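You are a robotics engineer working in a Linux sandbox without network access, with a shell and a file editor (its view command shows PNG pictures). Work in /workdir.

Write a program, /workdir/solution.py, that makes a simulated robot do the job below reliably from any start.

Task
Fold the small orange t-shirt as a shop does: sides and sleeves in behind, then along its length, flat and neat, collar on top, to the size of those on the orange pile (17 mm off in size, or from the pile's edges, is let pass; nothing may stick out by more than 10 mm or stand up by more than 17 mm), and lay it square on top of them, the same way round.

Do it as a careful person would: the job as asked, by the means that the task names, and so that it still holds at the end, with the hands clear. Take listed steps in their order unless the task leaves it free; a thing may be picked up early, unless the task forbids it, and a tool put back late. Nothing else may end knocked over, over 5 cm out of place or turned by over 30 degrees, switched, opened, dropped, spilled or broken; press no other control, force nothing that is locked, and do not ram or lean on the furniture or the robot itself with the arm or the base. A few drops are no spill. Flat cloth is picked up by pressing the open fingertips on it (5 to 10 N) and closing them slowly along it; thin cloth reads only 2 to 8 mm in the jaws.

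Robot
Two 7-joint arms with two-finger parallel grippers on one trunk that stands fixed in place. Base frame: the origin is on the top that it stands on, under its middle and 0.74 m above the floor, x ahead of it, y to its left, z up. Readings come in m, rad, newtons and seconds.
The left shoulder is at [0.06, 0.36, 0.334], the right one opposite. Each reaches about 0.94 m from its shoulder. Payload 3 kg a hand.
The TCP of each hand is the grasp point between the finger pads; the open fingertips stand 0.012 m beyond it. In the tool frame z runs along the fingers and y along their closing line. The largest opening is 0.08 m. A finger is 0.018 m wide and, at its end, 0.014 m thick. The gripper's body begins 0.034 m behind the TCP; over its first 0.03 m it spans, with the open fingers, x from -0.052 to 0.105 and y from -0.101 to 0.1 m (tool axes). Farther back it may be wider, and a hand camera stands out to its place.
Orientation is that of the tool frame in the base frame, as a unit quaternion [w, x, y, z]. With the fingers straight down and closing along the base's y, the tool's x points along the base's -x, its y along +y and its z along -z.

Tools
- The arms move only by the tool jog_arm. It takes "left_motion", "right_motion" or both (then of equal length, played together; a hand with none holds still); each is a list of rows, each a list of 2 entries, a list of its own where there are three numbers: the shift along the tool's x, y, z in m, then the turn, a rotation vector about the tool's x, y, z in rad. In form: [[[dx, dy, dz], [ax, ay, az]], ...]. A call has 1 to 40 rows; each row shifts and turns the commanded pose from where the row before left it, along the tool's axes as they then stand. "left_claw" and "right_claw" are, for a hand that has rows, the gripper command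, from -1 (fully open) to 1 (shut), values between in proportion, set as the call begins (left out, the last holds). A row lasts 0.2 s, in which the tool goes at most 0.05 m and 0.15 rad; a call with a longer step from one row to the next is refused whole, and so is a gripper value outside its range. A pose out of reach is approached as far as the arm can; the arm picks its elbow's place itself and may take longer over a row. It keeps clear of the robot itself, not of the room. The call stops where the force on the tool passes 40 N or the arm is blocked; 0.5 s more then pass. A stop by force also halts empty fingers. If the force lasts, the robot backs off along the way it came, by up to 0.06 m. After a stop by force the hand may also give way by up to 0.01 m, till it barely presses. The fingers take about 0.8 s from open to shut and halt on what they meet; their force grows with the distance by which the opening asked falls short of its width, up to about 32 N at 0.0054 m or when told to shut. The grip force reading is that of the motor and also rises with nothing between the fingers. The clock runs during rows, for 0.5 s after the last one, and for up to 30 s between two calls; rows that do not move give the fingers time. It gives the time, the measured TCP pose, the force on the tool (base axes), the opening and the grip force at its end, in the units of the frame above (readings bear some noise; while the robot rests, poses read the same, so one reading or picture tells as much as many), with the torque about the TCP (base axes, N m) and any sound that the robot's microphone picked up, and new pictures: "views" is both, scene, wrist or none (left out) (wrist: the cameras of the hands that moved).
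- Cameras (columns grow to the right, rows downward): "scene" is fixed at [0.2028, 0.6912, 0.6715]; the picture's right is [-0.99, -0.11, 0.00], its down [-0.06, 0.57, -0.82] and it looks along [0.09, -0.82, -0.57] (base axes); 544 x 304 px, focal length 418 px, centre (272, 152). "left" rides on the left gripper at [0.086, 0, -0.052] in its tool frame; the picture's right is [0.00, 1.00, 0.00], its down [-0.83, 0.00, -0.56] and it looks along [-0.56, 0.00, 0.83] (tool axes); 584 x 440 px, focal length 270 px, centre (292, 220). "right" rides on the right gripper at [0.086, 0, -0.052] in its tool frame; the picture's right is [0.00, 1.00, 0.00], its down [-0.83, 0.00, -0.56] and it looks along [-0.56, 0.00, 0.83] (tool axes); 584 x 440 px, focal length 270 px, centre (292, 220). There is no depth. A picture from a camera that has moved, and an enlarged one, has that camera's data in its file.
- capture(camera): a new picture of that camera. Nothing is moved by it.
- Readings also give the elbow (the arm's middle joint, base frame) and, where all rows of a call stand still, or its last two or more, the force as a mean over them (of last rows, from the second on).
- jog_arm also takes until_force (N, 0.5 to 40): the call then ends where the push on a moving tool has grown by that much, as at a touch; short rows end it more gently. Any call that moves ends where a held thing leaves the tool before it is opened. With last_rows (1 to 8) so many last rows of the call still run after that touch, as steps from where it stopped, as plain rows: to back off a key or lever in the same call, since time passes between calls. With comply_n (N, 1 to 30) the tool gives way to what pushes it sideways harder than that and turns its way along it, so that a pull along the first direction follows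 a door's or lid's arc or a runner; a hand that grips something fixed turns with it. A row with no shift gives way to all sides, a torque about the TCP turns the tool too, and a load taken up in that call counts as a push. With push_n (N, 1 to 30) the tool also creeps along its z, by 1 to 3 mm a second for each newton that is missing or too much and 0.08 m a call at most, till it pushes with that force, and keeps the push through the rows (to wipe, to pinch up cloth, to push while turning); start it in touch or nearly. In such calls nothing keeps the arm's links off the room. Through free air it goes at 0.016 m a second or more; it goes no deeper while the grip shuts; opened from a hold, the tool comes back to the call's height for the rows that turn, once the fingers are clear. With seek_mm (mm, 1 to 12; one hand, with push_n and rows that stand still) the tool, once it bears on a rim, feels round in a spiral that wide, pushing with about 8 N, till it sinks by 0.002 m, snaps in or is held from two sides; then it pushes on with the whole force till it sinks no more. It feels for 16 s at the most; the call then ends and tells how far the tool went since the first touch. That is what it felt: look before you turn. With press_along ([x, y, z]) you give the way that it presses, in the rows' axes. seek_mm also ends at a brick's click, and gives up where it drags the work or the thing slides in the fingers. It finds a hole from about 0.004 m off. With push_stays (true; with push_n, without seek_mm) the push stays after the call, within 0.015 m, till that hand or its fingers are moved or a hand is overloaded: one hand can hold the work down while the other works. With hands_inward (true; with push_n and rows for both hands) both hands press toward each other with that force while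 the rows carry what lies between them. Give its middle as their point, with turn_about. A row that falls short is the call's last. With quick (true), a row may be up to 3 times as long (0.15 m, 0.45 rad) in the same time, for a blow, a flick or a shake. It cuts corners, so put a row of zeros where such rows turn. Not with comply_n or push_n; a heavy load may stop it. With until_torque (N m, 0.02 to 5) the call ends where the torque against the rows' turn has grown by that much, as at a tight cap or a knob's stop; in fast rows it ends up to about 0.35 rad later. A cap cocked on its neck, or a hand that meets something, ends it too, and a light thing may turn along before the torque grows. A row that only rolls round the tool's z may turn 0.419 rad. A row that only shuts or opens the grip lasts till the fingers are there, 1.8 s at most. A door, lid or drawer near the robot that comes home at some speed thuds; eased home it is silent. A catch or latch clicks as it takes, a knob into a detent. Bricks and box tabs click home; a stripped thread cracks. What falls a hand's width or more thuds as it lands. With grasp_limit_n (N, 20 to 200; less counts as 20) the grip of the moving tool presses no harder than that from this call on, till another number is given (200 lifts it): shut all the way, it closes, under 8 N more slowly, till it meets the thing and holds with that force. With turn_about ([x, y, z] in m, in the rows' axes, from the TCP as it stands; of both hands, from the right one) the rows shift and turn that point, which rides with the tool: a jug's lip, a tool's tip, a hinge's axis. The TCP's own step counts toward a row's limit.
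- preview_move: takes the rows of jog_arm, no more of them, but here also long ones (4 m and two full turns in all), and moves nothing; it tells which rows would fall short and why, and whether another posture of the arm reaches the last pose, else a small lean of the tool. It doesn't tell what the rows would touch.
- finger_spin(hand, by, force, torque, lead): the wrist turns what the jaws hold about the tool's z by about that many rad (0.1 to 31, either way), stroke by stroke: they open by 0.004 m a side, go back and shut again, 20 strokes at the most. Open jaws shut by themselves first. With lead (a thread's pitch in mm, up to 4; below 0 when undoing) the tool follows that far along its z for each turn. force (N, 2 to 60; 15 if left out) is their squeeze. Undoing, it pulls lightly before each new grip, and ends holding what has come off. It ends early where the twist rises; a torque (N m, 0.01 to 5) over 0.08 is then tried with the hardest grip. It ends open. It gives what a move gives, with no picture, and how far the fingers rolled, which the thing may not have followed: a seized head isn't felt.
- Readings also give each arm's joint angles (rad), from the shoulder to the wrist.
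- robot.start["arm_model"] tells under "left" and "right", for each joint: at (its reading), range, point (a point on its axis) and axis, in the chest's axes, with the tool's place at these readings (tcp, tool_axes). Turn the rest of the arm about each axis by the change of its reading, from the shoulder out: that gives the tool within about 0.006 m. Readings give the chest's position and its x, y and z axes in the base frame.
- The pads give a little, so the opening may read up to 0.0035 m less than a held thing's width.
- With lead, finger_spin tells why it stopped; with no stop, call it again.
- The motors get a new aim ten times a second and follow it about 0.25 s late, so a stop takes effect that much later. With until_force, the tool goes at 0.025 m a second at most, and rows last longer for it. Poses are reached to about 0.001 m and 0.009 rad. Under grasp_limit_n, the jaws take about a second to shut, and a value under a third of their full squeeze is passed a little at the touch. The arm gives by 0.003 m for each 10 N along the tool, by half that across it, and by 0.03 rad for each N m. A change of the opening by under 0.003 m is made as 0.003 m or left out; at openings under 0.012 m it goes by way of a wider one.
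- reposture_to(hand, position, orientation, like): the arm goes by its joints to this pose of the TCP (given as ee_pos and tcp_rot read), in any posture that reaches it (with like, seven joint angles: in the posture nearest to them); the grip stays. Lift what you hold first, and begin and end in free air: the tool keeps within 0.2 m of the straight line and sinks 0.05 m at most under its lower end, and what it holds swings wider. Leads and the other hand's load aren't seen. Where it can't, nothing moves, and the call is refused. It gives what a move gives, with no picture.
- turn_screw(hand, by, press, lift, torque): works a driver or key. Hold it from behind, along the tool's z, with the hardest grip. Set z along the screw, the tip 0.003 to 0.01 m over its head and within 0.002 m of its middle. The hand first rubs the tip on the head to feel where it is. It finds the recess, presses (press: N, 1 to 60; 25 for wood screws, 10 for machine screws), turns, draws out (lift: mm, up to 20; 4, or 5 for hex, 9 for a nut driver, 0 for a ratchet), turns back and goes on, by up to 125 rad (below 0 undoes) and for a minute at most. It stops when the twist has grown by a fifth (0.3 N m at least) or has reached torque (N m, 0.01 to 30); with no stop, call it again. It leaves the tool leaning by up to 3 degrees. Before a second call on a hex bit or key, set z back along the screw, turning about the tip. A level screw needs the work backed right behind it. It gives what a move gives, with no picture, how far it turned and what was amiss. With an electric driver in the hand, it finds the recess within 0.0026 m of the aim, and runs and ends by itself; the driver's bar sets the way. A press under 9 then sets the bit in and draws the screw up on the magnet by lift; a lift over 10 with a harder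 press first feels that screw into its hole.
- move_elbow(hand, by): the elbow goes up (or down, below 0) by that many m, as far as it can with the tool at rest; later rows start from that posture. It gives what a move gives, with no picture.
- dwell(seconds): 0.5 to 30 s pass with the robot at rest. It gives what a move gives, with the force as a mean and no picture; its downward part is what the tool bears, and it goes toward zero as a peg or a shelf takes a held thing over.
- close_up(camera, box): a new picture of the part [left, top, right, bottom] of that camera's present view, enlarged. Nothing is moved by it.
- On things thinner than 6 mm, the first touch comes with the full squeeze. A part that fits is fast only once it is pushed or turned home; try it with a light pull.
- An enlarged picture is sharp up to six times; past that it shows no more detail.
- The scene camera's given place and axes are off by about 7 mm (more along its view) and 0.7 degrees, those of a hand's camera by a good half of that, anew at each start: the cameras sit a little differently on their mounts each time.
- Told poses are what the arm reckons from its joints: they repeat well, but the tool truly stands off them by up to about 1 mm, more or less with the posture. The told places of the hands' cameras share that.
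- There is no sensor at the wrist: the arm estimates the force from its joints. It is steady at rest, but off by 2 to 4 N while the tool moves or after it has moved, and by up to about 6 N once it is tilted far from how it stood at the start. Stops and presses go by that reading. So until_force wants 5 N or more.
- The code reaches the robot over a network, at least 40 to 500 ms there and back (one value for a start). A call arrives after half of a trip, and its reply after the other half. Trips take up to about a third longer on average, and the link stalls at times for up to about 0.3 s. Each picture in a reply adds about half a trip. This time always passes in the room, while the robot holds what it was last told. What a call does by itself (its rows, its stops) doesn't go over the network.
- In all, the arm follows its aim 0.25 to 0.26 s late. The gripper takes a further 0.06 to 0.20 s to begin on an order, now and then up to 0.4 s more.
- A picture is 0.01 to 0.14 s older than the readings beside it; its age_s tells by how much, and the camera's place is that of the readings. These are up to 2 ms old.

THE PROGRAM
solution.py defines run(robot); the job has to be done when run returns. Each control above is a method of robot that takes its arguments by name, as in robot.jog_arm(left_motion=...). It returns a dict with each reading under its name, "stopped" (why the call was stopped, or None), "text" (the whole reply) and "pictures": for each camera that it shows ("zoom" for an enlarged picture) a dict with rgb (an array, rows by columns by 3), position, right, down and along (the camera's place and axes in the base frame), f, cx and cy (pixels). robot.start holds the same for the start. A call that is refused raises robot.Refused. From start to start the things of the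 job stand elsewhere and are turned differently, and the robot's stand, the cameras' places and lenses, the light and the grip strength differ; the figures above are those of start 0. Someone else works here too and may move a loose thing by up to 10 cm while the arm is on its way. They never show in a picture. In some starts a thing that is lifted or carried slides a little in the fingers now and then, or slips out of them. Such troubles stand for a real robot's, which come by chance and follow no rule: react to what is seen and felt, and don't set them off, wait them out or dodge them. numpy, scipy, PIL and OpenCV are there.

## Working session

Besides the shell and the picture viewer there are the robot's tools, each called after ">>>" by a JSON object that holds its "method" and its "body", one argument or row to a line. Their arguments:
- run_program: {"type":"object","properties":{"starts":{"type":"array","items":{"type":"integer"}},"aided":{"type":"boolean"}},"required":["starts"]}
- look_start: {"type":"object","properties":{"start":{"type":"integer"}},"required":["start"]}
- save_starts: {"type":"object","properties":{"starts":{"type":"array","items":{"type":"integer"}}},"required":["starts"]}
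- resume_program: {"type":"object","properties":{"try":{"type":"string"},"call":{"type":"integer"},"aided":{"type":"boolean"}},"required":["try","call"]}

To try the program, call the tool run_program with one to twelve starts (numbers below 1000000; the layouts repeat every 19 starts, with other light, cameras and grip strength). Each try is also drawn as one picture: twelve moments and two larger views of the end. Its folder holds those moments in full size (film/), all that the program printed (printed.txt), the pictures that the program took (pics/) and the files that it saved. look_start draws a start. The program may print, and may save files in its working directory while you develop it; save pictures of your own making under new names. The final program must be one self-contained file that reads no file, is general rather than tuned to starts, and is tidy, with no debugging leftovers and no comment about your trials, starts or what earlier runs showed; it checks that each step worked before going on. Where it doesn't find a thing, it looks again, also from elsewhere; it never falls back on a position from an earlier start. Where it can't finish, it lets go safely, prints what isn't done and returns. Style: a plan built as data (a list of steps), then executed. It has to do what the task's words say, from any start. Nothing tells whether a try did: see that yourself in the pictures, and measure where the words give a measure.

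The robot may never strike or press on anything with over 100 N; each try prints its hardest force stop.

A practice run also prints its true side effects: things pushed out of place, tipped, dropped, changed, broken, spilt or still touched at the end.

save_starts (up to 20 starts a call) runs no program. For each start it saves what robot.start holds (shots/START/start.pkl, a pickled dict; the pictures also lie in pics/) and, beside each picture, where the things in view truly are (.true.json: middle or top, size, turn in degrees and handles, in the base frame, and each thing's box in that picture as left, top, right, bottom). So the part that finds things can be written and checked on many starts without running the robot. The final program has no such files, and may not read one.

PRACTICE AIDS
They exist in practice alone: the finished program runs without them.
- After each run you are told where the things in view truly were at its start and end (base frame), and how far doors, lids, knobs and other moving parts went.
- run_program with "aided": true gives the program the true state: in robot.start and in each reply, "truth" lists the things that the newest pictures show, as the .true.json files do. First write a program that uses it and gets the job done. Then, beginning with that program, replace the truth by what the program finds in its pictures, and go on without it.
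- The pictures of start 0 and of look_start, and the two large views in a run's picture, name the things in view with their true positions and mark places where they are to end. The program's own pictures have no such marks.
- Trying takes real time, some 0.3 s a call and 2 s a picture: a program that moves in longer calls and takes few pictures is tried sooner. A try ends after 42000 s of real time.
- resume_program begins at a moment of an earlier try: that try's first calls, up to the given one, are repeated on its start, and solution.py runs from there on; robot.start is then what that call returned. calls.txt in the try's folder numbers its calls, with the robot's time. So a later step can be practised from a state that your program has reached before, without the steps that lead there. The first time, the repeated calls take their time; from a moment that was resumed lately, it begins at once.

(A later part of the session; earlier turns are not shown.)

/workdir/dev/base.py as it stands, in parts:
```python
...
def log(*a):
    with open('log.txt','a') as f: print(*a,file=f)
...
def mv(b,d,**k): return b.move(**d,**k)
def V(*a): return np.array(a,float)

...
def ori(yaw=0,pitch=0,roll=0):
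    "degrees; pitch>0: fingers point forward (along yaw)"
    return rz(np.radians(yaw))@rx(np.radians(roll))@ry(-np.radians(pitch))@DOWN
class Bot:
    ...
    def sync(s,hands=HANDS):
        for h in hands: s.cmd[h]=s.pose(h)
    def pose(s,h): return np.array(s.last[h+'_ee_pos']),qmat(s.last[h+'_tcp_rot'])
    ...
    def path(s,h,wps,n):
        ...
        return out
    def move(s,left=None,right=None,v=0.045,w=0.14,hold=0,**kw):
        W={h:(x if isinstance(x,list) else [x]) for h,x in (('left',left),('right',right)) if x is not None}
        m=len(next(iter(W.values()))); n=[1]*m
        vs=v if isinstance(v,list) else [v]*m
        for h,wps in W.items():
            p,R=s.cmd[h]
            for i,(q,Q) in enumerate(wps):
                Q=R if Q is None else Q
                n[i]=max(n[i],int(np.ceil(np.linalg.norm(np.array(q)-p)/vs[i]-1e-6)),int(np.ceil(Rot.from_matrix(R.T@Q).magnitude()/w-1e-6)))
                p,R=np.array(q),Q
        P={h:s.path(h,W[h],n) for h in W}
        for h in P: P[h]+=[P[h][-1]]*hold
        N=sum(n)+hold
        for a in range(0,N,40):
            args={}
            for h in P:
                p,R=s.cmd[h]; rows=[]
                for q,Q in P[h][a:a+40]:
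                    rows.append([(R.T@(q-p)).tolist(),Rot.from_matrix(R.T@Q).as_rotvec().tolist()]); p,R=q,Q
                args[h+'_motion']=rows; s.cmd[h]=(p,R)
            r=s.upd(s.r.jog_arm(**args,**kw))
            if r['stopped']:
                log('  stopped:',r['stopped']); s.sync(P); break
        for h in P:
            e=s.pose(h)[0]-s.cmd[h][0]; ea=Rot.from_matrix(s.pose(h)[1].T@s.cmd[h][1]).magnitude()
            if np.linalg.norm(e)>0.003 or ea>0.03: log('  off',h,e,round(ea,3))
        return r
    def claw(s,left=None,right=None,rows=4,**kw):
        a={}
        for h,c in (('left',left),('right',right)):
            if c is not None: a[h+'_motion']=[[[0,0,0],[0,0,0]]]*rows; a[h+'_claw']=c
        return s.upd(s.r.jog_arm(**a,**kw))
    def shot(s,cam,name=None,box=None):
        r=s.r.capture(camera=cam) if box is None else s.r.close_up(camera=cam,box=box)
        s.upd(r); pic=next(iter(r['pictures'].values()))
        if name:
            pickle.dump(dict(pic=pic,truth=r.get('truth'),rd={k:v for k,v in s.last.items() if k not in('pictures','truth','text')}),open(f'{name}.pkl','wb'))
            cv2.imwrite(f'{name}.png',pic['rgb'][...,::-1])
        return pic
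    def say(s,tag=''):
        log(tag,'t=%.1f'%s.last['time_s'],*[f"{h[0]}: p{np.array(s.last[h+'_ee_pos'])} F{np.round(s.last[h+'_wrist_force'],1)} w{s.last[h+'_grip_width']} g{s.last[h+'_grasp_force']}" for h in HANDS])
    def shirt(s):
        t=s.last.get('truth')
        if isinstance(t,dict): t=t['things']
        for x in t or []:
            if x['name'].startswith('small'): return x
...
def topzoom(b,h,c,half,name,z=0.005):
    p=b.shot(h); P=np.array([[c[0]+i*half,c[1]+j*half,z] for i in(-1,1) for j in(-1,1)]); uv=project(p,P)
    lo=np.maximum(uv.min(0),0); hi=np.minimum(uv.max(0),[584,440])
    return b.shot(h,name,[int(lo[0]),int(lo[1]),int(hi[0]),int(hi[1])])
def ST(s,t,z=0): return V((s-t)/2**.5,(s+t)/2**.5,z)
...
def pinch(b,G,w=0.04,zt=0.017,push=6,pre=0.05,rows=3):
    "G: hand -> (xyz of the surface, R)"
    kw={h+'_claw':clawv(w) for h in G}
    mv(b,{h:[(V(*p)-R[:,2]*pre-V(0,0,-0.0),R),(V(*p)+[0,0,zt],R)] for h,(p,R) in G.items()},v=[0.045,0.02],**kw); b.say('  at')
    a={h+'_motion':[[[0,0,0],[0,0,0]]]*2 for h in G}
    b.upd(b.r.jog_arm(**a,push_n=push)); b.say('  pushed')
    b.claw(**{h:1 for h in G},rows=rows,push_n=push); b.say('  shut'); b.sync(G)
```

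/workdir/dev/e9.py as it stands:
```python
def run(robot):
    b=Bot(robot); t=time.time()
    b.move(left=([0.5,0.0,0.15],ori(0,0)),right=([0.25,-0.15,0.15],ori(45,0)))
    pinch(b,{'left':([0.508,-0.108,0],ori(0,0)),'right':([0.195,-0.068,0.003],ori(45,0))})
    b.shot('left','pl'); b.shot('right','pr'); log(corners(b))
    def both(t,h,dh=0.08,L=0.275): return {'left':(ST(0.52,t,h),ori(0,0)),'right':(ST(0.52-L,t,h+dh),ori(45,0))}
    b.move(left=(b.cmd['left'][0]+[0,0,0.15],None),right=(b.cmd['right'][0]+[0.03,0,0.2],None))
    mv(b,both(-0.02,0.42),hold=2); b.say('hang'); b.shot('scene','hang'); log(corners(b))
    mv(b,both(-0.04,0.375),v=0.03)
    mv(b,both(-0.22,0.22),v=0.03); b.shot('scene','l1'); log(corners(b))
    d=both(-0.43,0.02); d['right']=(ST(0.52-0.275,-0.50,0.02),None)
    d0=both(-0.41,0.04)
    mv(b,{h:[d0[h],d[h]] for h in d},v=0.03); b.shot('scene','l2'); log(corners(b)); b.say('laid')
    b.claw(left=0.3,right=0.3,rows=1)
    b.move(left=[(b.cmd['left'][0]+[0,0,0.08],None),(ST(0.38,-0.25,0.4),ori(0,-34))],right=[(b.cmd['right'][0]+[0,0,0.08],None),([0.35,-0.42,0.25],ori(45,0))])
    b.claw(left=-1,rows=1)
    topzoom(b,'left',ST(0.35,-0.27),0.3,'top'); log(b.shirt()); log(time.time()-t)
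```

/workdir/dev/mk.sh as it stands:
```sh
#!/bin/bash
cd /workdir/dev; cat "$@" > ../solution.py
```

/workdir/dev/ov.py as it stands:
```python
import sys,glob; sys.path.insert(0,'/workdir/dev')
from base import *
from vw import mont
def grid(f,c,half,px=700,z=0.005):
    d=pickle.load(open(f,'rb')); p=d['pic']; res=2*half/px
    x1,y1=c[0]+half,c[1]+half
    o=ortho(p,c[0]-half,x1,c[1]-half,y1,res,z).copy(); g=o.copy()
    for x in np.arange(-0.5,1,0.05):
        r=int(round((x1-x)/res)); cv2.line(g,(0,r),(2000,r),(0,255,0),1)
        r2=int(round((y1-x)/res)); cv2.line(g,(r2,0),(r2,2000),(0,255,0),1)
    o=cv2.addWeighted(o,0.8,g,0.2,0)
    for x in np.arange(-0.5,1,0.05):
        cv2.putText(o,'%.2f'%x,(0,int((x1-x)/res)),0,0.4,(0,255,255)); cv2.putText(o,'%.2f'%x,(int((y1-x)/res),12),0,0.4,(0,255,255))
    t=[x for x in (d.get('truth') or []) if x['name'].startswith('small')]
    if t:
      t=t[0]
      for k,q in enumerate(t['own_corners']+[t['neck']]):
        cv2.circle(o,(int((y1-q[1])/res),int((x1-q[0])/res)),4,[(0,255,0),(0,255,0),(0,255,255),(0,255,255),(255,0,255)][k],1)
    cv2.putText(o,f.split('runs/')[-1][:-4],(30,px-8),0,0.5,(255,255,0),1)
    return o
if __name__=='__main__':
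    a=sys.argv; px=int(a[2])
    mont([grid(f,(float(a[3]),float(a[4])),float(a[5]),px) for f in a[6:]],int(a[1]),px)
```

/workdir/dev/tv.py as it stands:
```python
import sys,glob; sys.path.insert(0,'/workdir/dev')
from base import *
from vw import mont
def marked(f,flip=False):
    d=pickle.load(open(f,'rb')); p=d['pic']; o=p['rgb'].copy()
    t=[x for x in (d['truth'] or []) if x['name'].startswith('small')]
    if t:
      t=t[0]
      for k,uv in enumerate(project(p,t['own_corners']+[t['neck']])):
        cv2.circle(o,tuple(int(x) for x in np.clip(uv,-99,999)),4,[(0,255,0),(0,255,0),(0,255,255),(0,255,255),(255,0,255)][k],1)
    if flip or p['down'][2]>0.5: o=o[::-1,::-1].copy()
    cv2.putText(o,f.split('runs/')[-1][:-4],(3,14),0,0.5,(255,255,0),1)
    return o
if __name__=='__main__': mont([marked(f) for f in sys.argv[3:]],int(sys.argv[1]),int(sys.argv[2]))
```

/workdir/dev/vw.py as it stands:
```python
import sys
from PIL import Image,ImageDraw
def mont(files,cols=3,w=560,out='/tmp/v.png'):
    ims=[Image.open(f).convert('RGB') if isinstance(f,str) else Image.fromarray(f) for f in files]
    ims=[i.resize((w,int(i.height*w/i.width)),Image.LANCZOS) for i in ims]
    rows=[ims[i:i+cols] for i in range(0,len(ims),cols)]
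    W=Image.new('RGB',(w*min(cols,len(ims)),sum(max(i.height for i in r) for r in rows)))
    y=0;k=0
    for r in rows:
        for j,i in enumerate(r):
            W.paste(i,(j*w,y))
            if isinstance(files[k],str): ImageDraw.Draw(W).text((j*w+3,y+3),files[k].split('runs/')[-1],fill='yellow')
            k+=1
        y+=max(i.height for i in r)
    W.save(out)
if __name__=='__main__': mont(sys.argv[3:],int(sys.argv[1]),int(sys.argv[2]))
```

View /tmp/v.png

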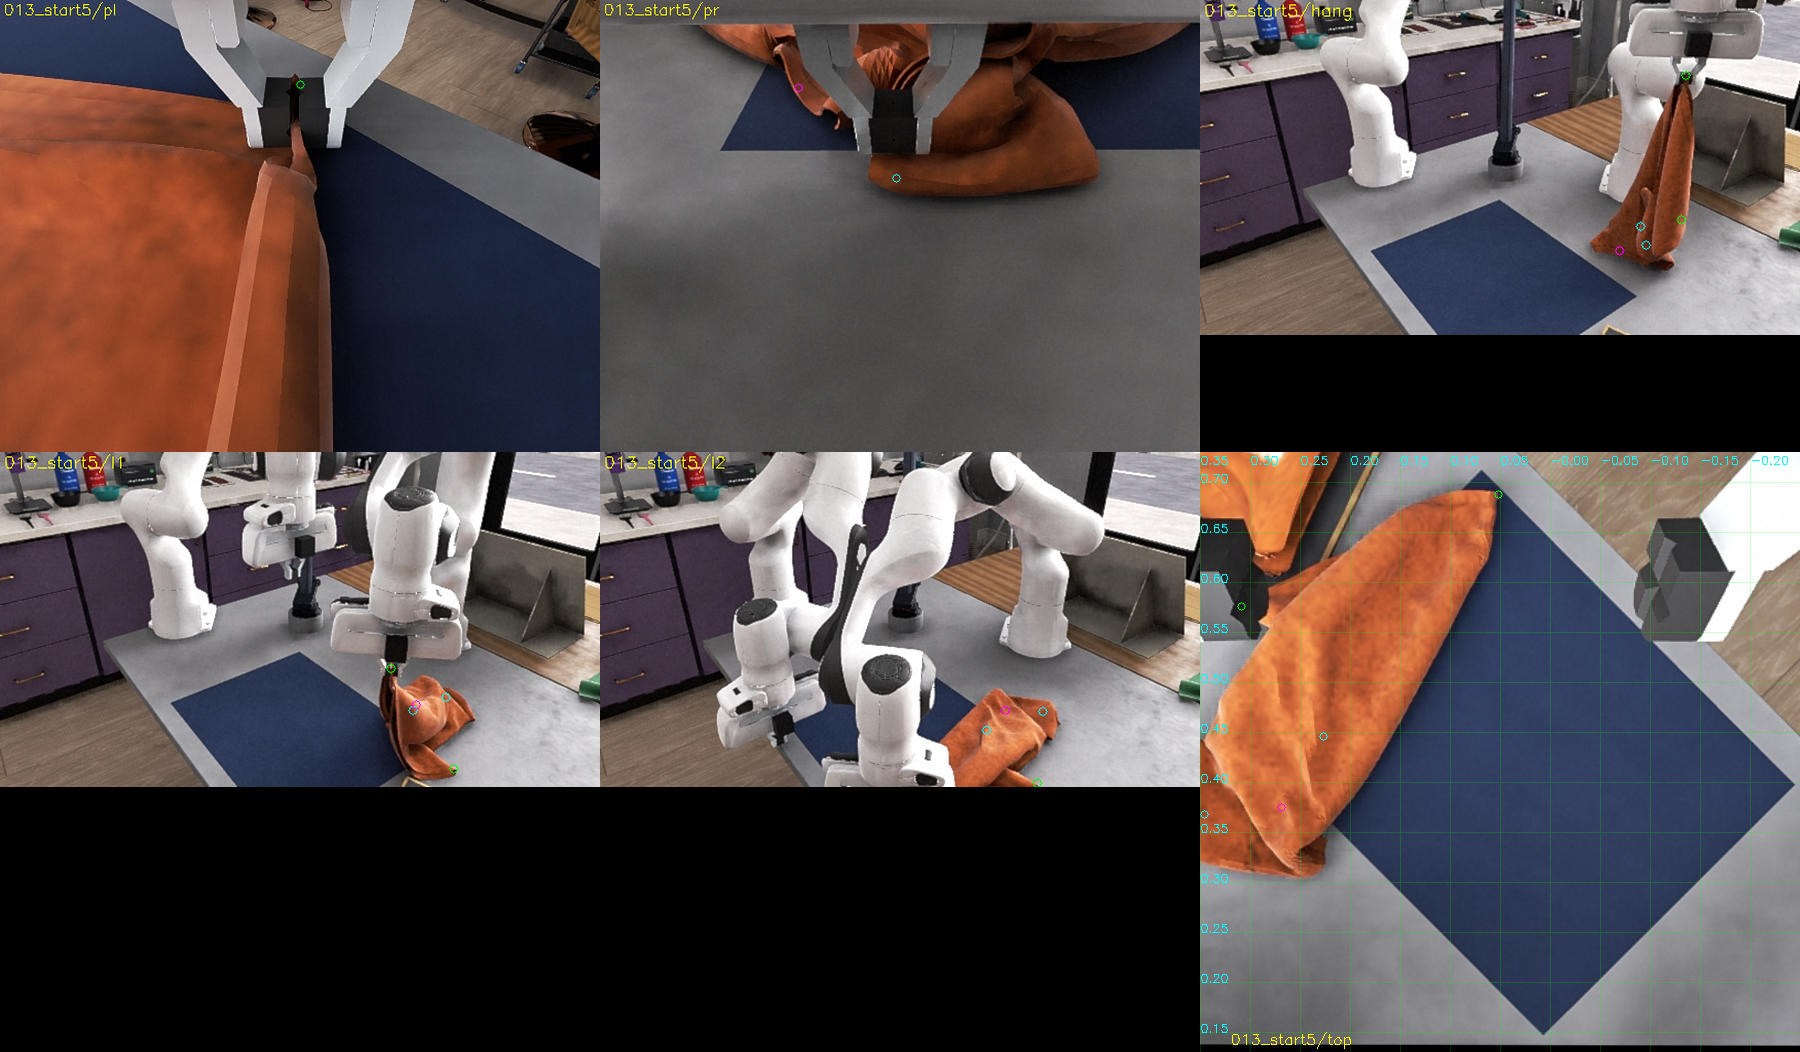

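```bash
cd /workdir/dev; python3 - <<'E'
s=open('base.py').read()
s=s.replace("        m=len(next(iter(W.values()))); n=[1]*m\n","        m=len(next(iter(W.values()))); n=[1]*m\n        if sync: s.sync(W)\n").replace("hold=0,**kw):\n        W=","hold=0,sync=True,**kw):\n        W=")
s=s.replace("    b.claw(**{h:1 for h in G},rows=rows,push_n=push); b.say('  shut'); b.sync(G)","    b.claw(**{h:1 for h in G},rows=rows,push_n=push); b.say('  shut'); b.sync(G)\n    assert all(b.last[h+'_grip_width']>0.0008 for h in G),'missed'")
open('base.py','w').write(s)
s=open('e9.py').read()
s=s.replace("both(-0.02,0.42)","both(-0.08,0.42)").replace("both(-0.04,0.375)","both(-0.10,0.375)").replace("both(-0.22,0.22)","both(-0.26,0.22)").replace("both(-0.43,0.02)","both(-0.47,0.02)").replace("-0.50,0.02","-0.52,0.02").replace("both(-0.41,0.04)","both(-0.44,0.04)").replace("0.52-","0.48-").replace("ST(0.52,","ST(0.48,").replace("ST(0.38,-0.25,0.4)","ST(0.34,-0.33,0.4)").replace("ST(0.35,-0.27)","ST(0.31,-0.31)")
open('e9.py','w').write(s)
E
./mk.sh base.py e9.py
```

```text
(no output)
```

>>> {"method": "resume_program", "body": {
  "try": "008_start5",
  "call": 32,
  "aided": true
}}

```text
start 5: the program ran to its end; ended at 101 s after 19 calls; force stops 0; side effects: none; picture: runs/014_start5/film.png
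truly, at the start (base frame, m): small orange t-shirt middle [0.418, 0.038, 0.022], its own corners (two of the hem, then the upper outer ends) [[0.462, 0.005, 0.003], [0.411, 0.039, 0.002], [0.456, 0.097, 0.001], [0.337, -0.055, 0.002]], the middle of its top edge [0.365, 0.062, 0.002], 22% lying open; folded orange t-shirt middle [0.731, 0.302, 0.037], turned 65.0 degrees; folded orange t-shirt middle [0.719, 0.302, 0.016], turned 63.0 degrees; shirt board middle [0.725, 0.3, 0.003], turned 64.0 degrees
truly, at the end (base frame, m): small orange t-shirt middle [0.452, 0.018, 0.007], its own corners (two of the hem, then the upper outer ends) [[0.547, 0.257, 0.002], [0.691, 0.0, 0.015], [0.496, -0.232, 0.006], [0.28, 0.128, 0.001]], the middle of its top edge [0.308, -0.083, 0.003], 85% lying open
```

```bash
cd /workdir/dev; R=$(ls -d ../runs/* | tail -1); grep t= $R/log.txt | cut -c1-220; python3 - <<E
import sys; sys.path.insert(0,'.')
from tv import *; from ov import grid
R='$R/'
mont([marked(R+n+'.pkl') for n in ['pl','pr','hang','l1','l2']]+[grid(R+'top.pkl',(0.43,0.0),0.3,600)],3,600)
E
```

```text
  at t=68.3 l: p[ 0.5093 -0.1081  0.0177] F[0.  0.7 0.2] w0.0396 g0.1 r: p[ 0.1954 -0.0684  0.0294] F[0.4 0.8 0.4] w0.04 g0.0
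  pushed t=69.6 l: p[ 0.5097 -0.1082  0.0149] F[-0.9  1.5  4.9] w0.0396 g0.5 r: p[ 0.1953 -0.0683  0.0267] F[1.  0.6 0.7] w0.04 g0.1
  shut t=72.8 l: p[ 0.5103 -0.1084  0.0152] F[0.  0.2 0.6] w0.0033 g31.2 r: p[ 0.1965 -0.0694  0.0201] F[ 0.8 -0.5  1.1] w0.0019 g31.0
hang t=80.1 l: p[0.3959 0.283  0.4195] F[ 0.7 -0.8 -1. ] w0.0033 g30.7 r: p[0.2013 0.0888 0.4996] F[1.1 0.8 1.1] w0.0019 g30.9
laid t=88.7 l: p[0.6704 0.0071 0.02  ] F[-0.9 -0.3  0. ] w0.0033 g30.9 r: p[ 0.5131 -0.2247  0.0214] F[0.1 1.3 0.6] w0.0019 g31.3
```

View /tmp/v.png

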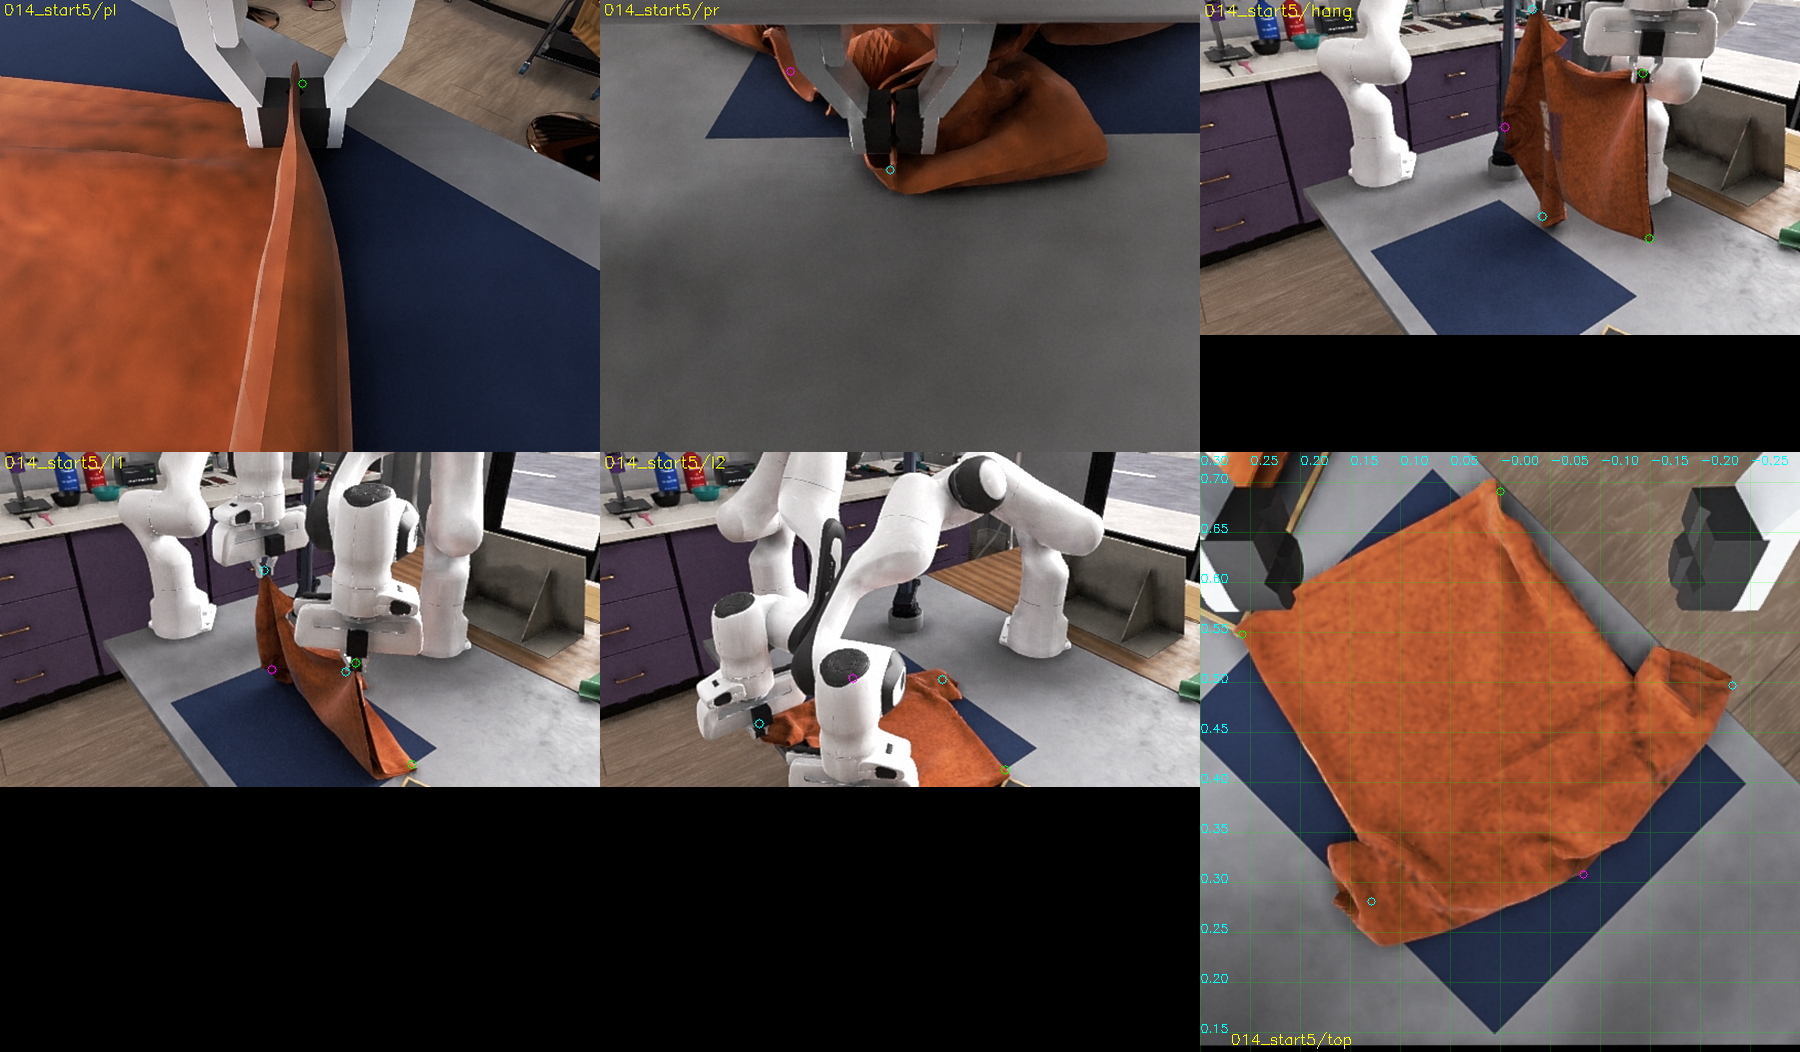

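```bash
cd /workdir/dev; python3 ov.py 1 900 0.46 0.02 0.27 ../runs/014*/top.pkl; tail -3 ../runs/014*/calls.txt;  sed -n 33,52p ../runs/014*/calls.txt | tr '\n' ';'
```

```text
49 99.8 s jog_arm
50 100.2 s capture
51 100.7 s close_up
33 65.0 s jog_arm;34 68.3 s jog_arm;35 69.6 s jog_arm;36 72.8 s jog_arm;37 73.1 s capture;38 73.7 s capture;39 76.6 s jog_arm;40 80.1 s jog_arm;41 80.5 s capture;42 82.0 s jog_arm;43 84.4 s jog_arm;44 84.8 s capture;45 88.7 s jog_arm;46 89.1 s capture;47 95.1 s jog_arm;48 98.3 s jog_arm;49 99.8 s jog_arm;50 100.2 s capture;51 100.7 s close_up;
```

View /tmp/v.png

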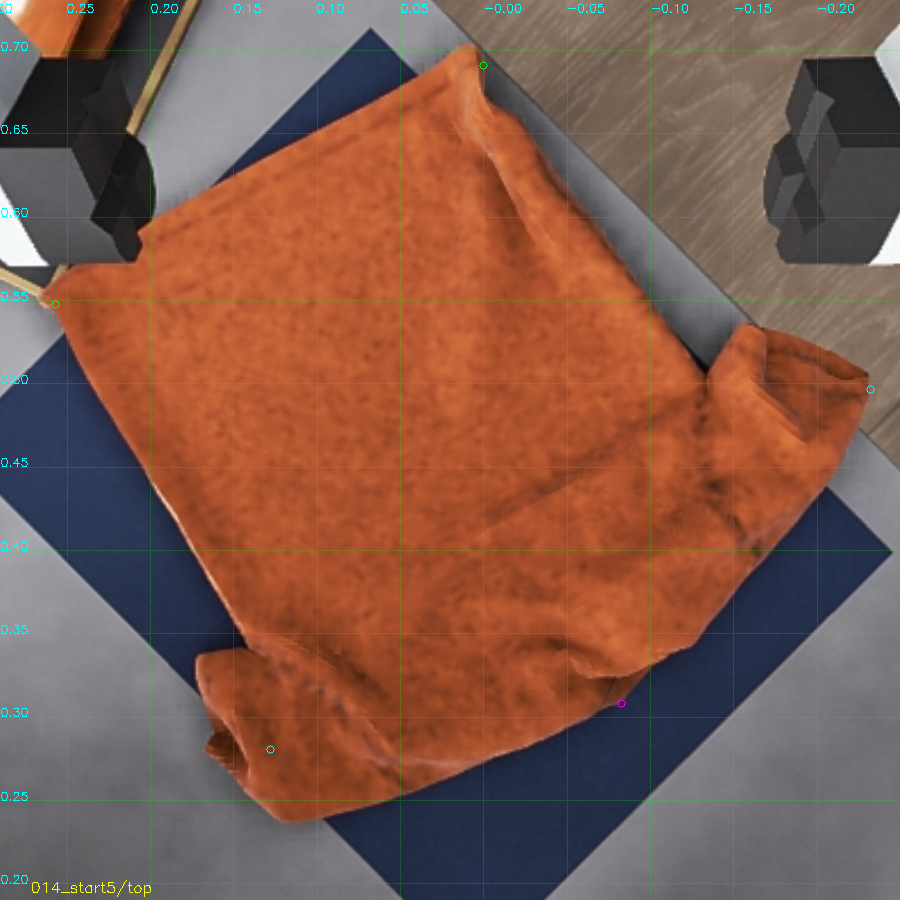

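```bash
cd /workdir/dev; cat > e10.py <<'E'
O=V(0.625,0.135,0); A=V(-0.866,-0.5,0); Lt=V(0.5,-0.866,0)
def P(al,la,z=0): return O+al*A+la*Lt+V(0,0,z)
def tilt(axis,deg,R): return Rot.from_rotvec(np.array(axis)*np.radians(deg)).as_matrix()@R
def fold(b,G,line,tl,zend=0.024,n=6):
    sg=np.sign(line); W={}
    for h,(al,la,R) in G.items():
        r=abs(la)-abs(line); W[h]=[]
        for k in range(1,n+1):
            th=np.pi*k/n
            z=0.014+0.8*r*np.sin(th)+(zend-0.014)*k/n
            W[h].append((P(al,line+sg*r*np.cos(th),z),tilt(np.cross(V(0,0,1),-sg*Lt),tl[h]*k/n,R)))
    mv(b,W,v=0.025); b.say('folded')
def run(robot):
    b=Bot(robot); t=time.time()
    b.move(left=(P(0.02,-0.14,0.15),ori(30,0)),right=(P(0.286,-0.185,0.15),ori(30,0)))
    G={'left':(0.02,-0.143,ori(30,0)),'right':(0.286,-0.187,ori(30,0))}
    pinch(b,{h:(P(al,la),R) for h,(al,la,R) in G.items()})
    fold(b,G,-0.0945,{'left':15,'right':15})
    b.shot('left','f1l'); b.shot('right','f1r')
    b.move(left=(b.pose('left')[0],None),right=(b.pose('right')[0],None),left_claw=0.4,right_claw=0.4,hold=3); b.say('open')
    b.move(left=[(b.pose('left')[0]+0.02*Lt,None),(b.pose('left')[0]+0.02*Lt+[0,0,0.08],None),(P(0.15,0,0.4),ori(30,-34))],right=[(b.pose('right')[0]+0.02*Lt,None),(b.pose('right')[0]+0.02*Lt+[0,0,0.08],None),(P(0.45,0.25,0.2),ori(120,0))])
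    topzoom(b,'left',P(0.2,0),0.26,'top1'); b.say('looked')
    b.move(left=(P(0.02,0.14,0.15),ori(30,0)),right=(P(0.325,0.2,0.15),ori(120,0)))
    G={'left':(0.02,0.143,ori(30,0)),'right':(0.325,0.2,ori(120,0))}
    pinch(b,{h:(P(al,la),R) for h,(al,la,R) in G.items()})
    fold(b,G,0.0945,{'left':15,'right':35},zend=0.028)
    b.shot('left','f2l'); b.shot('right','f2r')
    b.move(left=(b.pose('left')[0],None),right=(b.pose('right')[0],None),left_claw=0.4,right_claw=0.4,hold=3); b.say('open')
    b.move(left=[(b.pose('left')[0]-0.02*Lt,None),(b.pose('left')[0]-0.02*Lt+[0,0,0.08],None),(P(0.15,0,0.4),ori(30,-34))],right=[(b.pose('right')[0]-0.02*Lt,None),(b.pose('right')[0]-0.02*Lt+[0,0,0.08],None),(P(0.45,0.25,0.2),ori(60,0))])
    topzoom(b,'left',P(0.2,0),0.26,'top2'); b.say('looked'); log(b.shirt())
E
./mk.sh base.py e10.py
```

```text
(no output)
```

>>> {"method": "resume_program", "body": {
  "try": "014_start5",
  "call": 51,
  "aided": true
}}

```text
start 5: the program ran to its end; ended at 140 s after 22 calls; force stops 0; side effects: none; picture: runs/015_start5/film.png
truly, at the start (base frame, m): small orange t-shirt middle [0.418, 0.038, 0.022], its own corners (two of the hem, then the upper outer ends) [[0.462, 0.005, 0.003], [0.411, 0.039, 0.002], [0.456, 0.097, 0.001], [0.337, -0.055, 0.002]], the middle of its top edge [0.365, 0.062, 0.002], 22% lying open; folded orange t-shirt middle [0.731, 0.302, 0.037], turned 65.0 degrees; folded orange t-shirt middle [0.719, 0.302, 0.016], turned 63.0 degrees; shirt board middle [0.725, 0.3, 0.003], turned 64.0 degrees
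truly, at the end (base frame, m): small orange t-shirt middle [0.444, 0.043, 0.01], its own corners (two of the hem, then the upper outer ends) [[0.61, 0.165, 0.014], [0.642, 0.116, 0.028], [0.349, -0.049, 0.033], [0.362, 0.03, 0.008]], the middle of its top edge [0.278, -0.047, 0.006], 47% lying open
```

```bash
cd /workdir/dev; R=$(ls -d ../runs/* | tail -1); cat $R/log.txt | cut -c1-200; python3 - <<E
import sys; sys.path.insert(0,'.')
from tv import *; from ov import grid
R='$R/'
mont([marked(R+n+'.pkl') for n in ['f1l','f1r']]+[grid(R+'top1.pkl',(0.46,0.02),0.27,600)]+[marked(R+n+'.pkl') for n in ['f2l','f2r']]+[grid(R+'top2.pkl',(0.46,0.02),0.27,600)],3,600)
E
```

```text
  at t=106.4 l: p[0.5369 0.2488 0.0168] F[-0.7 -0.9  1.3] w0.0396 g0.1 r: p[0.2847 0.1543 0.0177] F[2.1 1.6 0.4] w0.04 g0.0
  pushed t=107.6 l: p[0.5369 0.2488 0.0152] F[-1.3 -0.7  4.4] w0.0392 g0.0 r: p[0.2846 0.1544 0.015 ] F[0.6 0.4 5.6] w0.04 g0.1
  shut t=109.5 l: p[0.5372 0.2486 0.0151] F[-1.5 -2.3  6.5] w0.003 g30.2 r: p[0.2851 0.1545 0.0151] F[2.1 0.7 5.7] w0.003 g31.0
folded t=112.9 l: p[0.5844 0.1648 0.0224] F[ 0.6 -0.9  1.9] w0.003 g30.8 r: p[ 0.3752 -0.007   0.0217] F[1.2 1.  1. ] w0.003 g31.0
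open t=115.9 l: p[0.5842 0.1646 0.0217] F[ 0.3 -1.1  1.6] w0.0237 g0.1 r: p[ 0.3752 -0.007   0.0217] F[1.2 0.9 0.5] w0.0237 g0.0
looked t=119.9 l: p[0.4968 0.0593 0.4008] F[ 0.9  1.1 -0.2] w0.0237 g0.0 r: p[ 0.3599 -0.3064  0.2004] F[ 1.3  2.3 -0.7] w0.0237 g0.0
  at t=125.2 l: p[0.68   0.001  0.0168] F[-0.3 -1.8  0.7] w0.04 g0.1 r: p[ 0.4439 -0.2009  0.0165] F[ 1.1  1.7 -0.8] w0.0396 g0.0
  pushed t=126.4 l: p[0.6799 0.001  0.0151] F[-1.1 -1.9  3.8] w0.04 g0.3 r: p[ 0.4443 -0.2008  0.0149] F[-1.1  1.   5.9] w0.0396 g0.1
  shut t=128.6 l: p[0.68   0.0011 0.0151] F[ 0.  -1.6  4.7] w0.0033 g31.6 r: p[ 0.4447 -0.2006  0.0152] F[1.4 1.4 4.6] w0.003 g31.4
folded t=132.5 l: p[0.6298 0.0851 0.0258] F[-0.7  0.   0.6] w0.0033 g31.3 r: p[ 0.3371 -0.0187  0.0254] F[ 1.7 -1.1  1.5] w0.0026 g30.9
open t=135.5 l: p[0.6297 0.0849 0.0258] F[-0.2  0.2  0.4] w0.0241 g0.0 r: p[ 0.3371 -0.019   0.0249] F[ 0.7 -0.5  0.4] w0.0237 g0.0
looked t=138.9 l: p[0.495  0.0604 0.3999] F[1.2 1.3 0. ] w0.0241 g0.0 r: p[ 0.3589 -0.305   0.2006] F[1.3 1.  0.3] w0.0237 g0.0
{'name': 'small orange t-shirt', 'centre': [0.444, 0.043, 0.01], 'corners': [[0.68, 0.059, 0.009], [0.609, 0.208, 0.013], [0.27, 0.06, 0.013], [0.298, -0.094, 0.019]], 'top_z': 0.047, 'own_corners': [
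```

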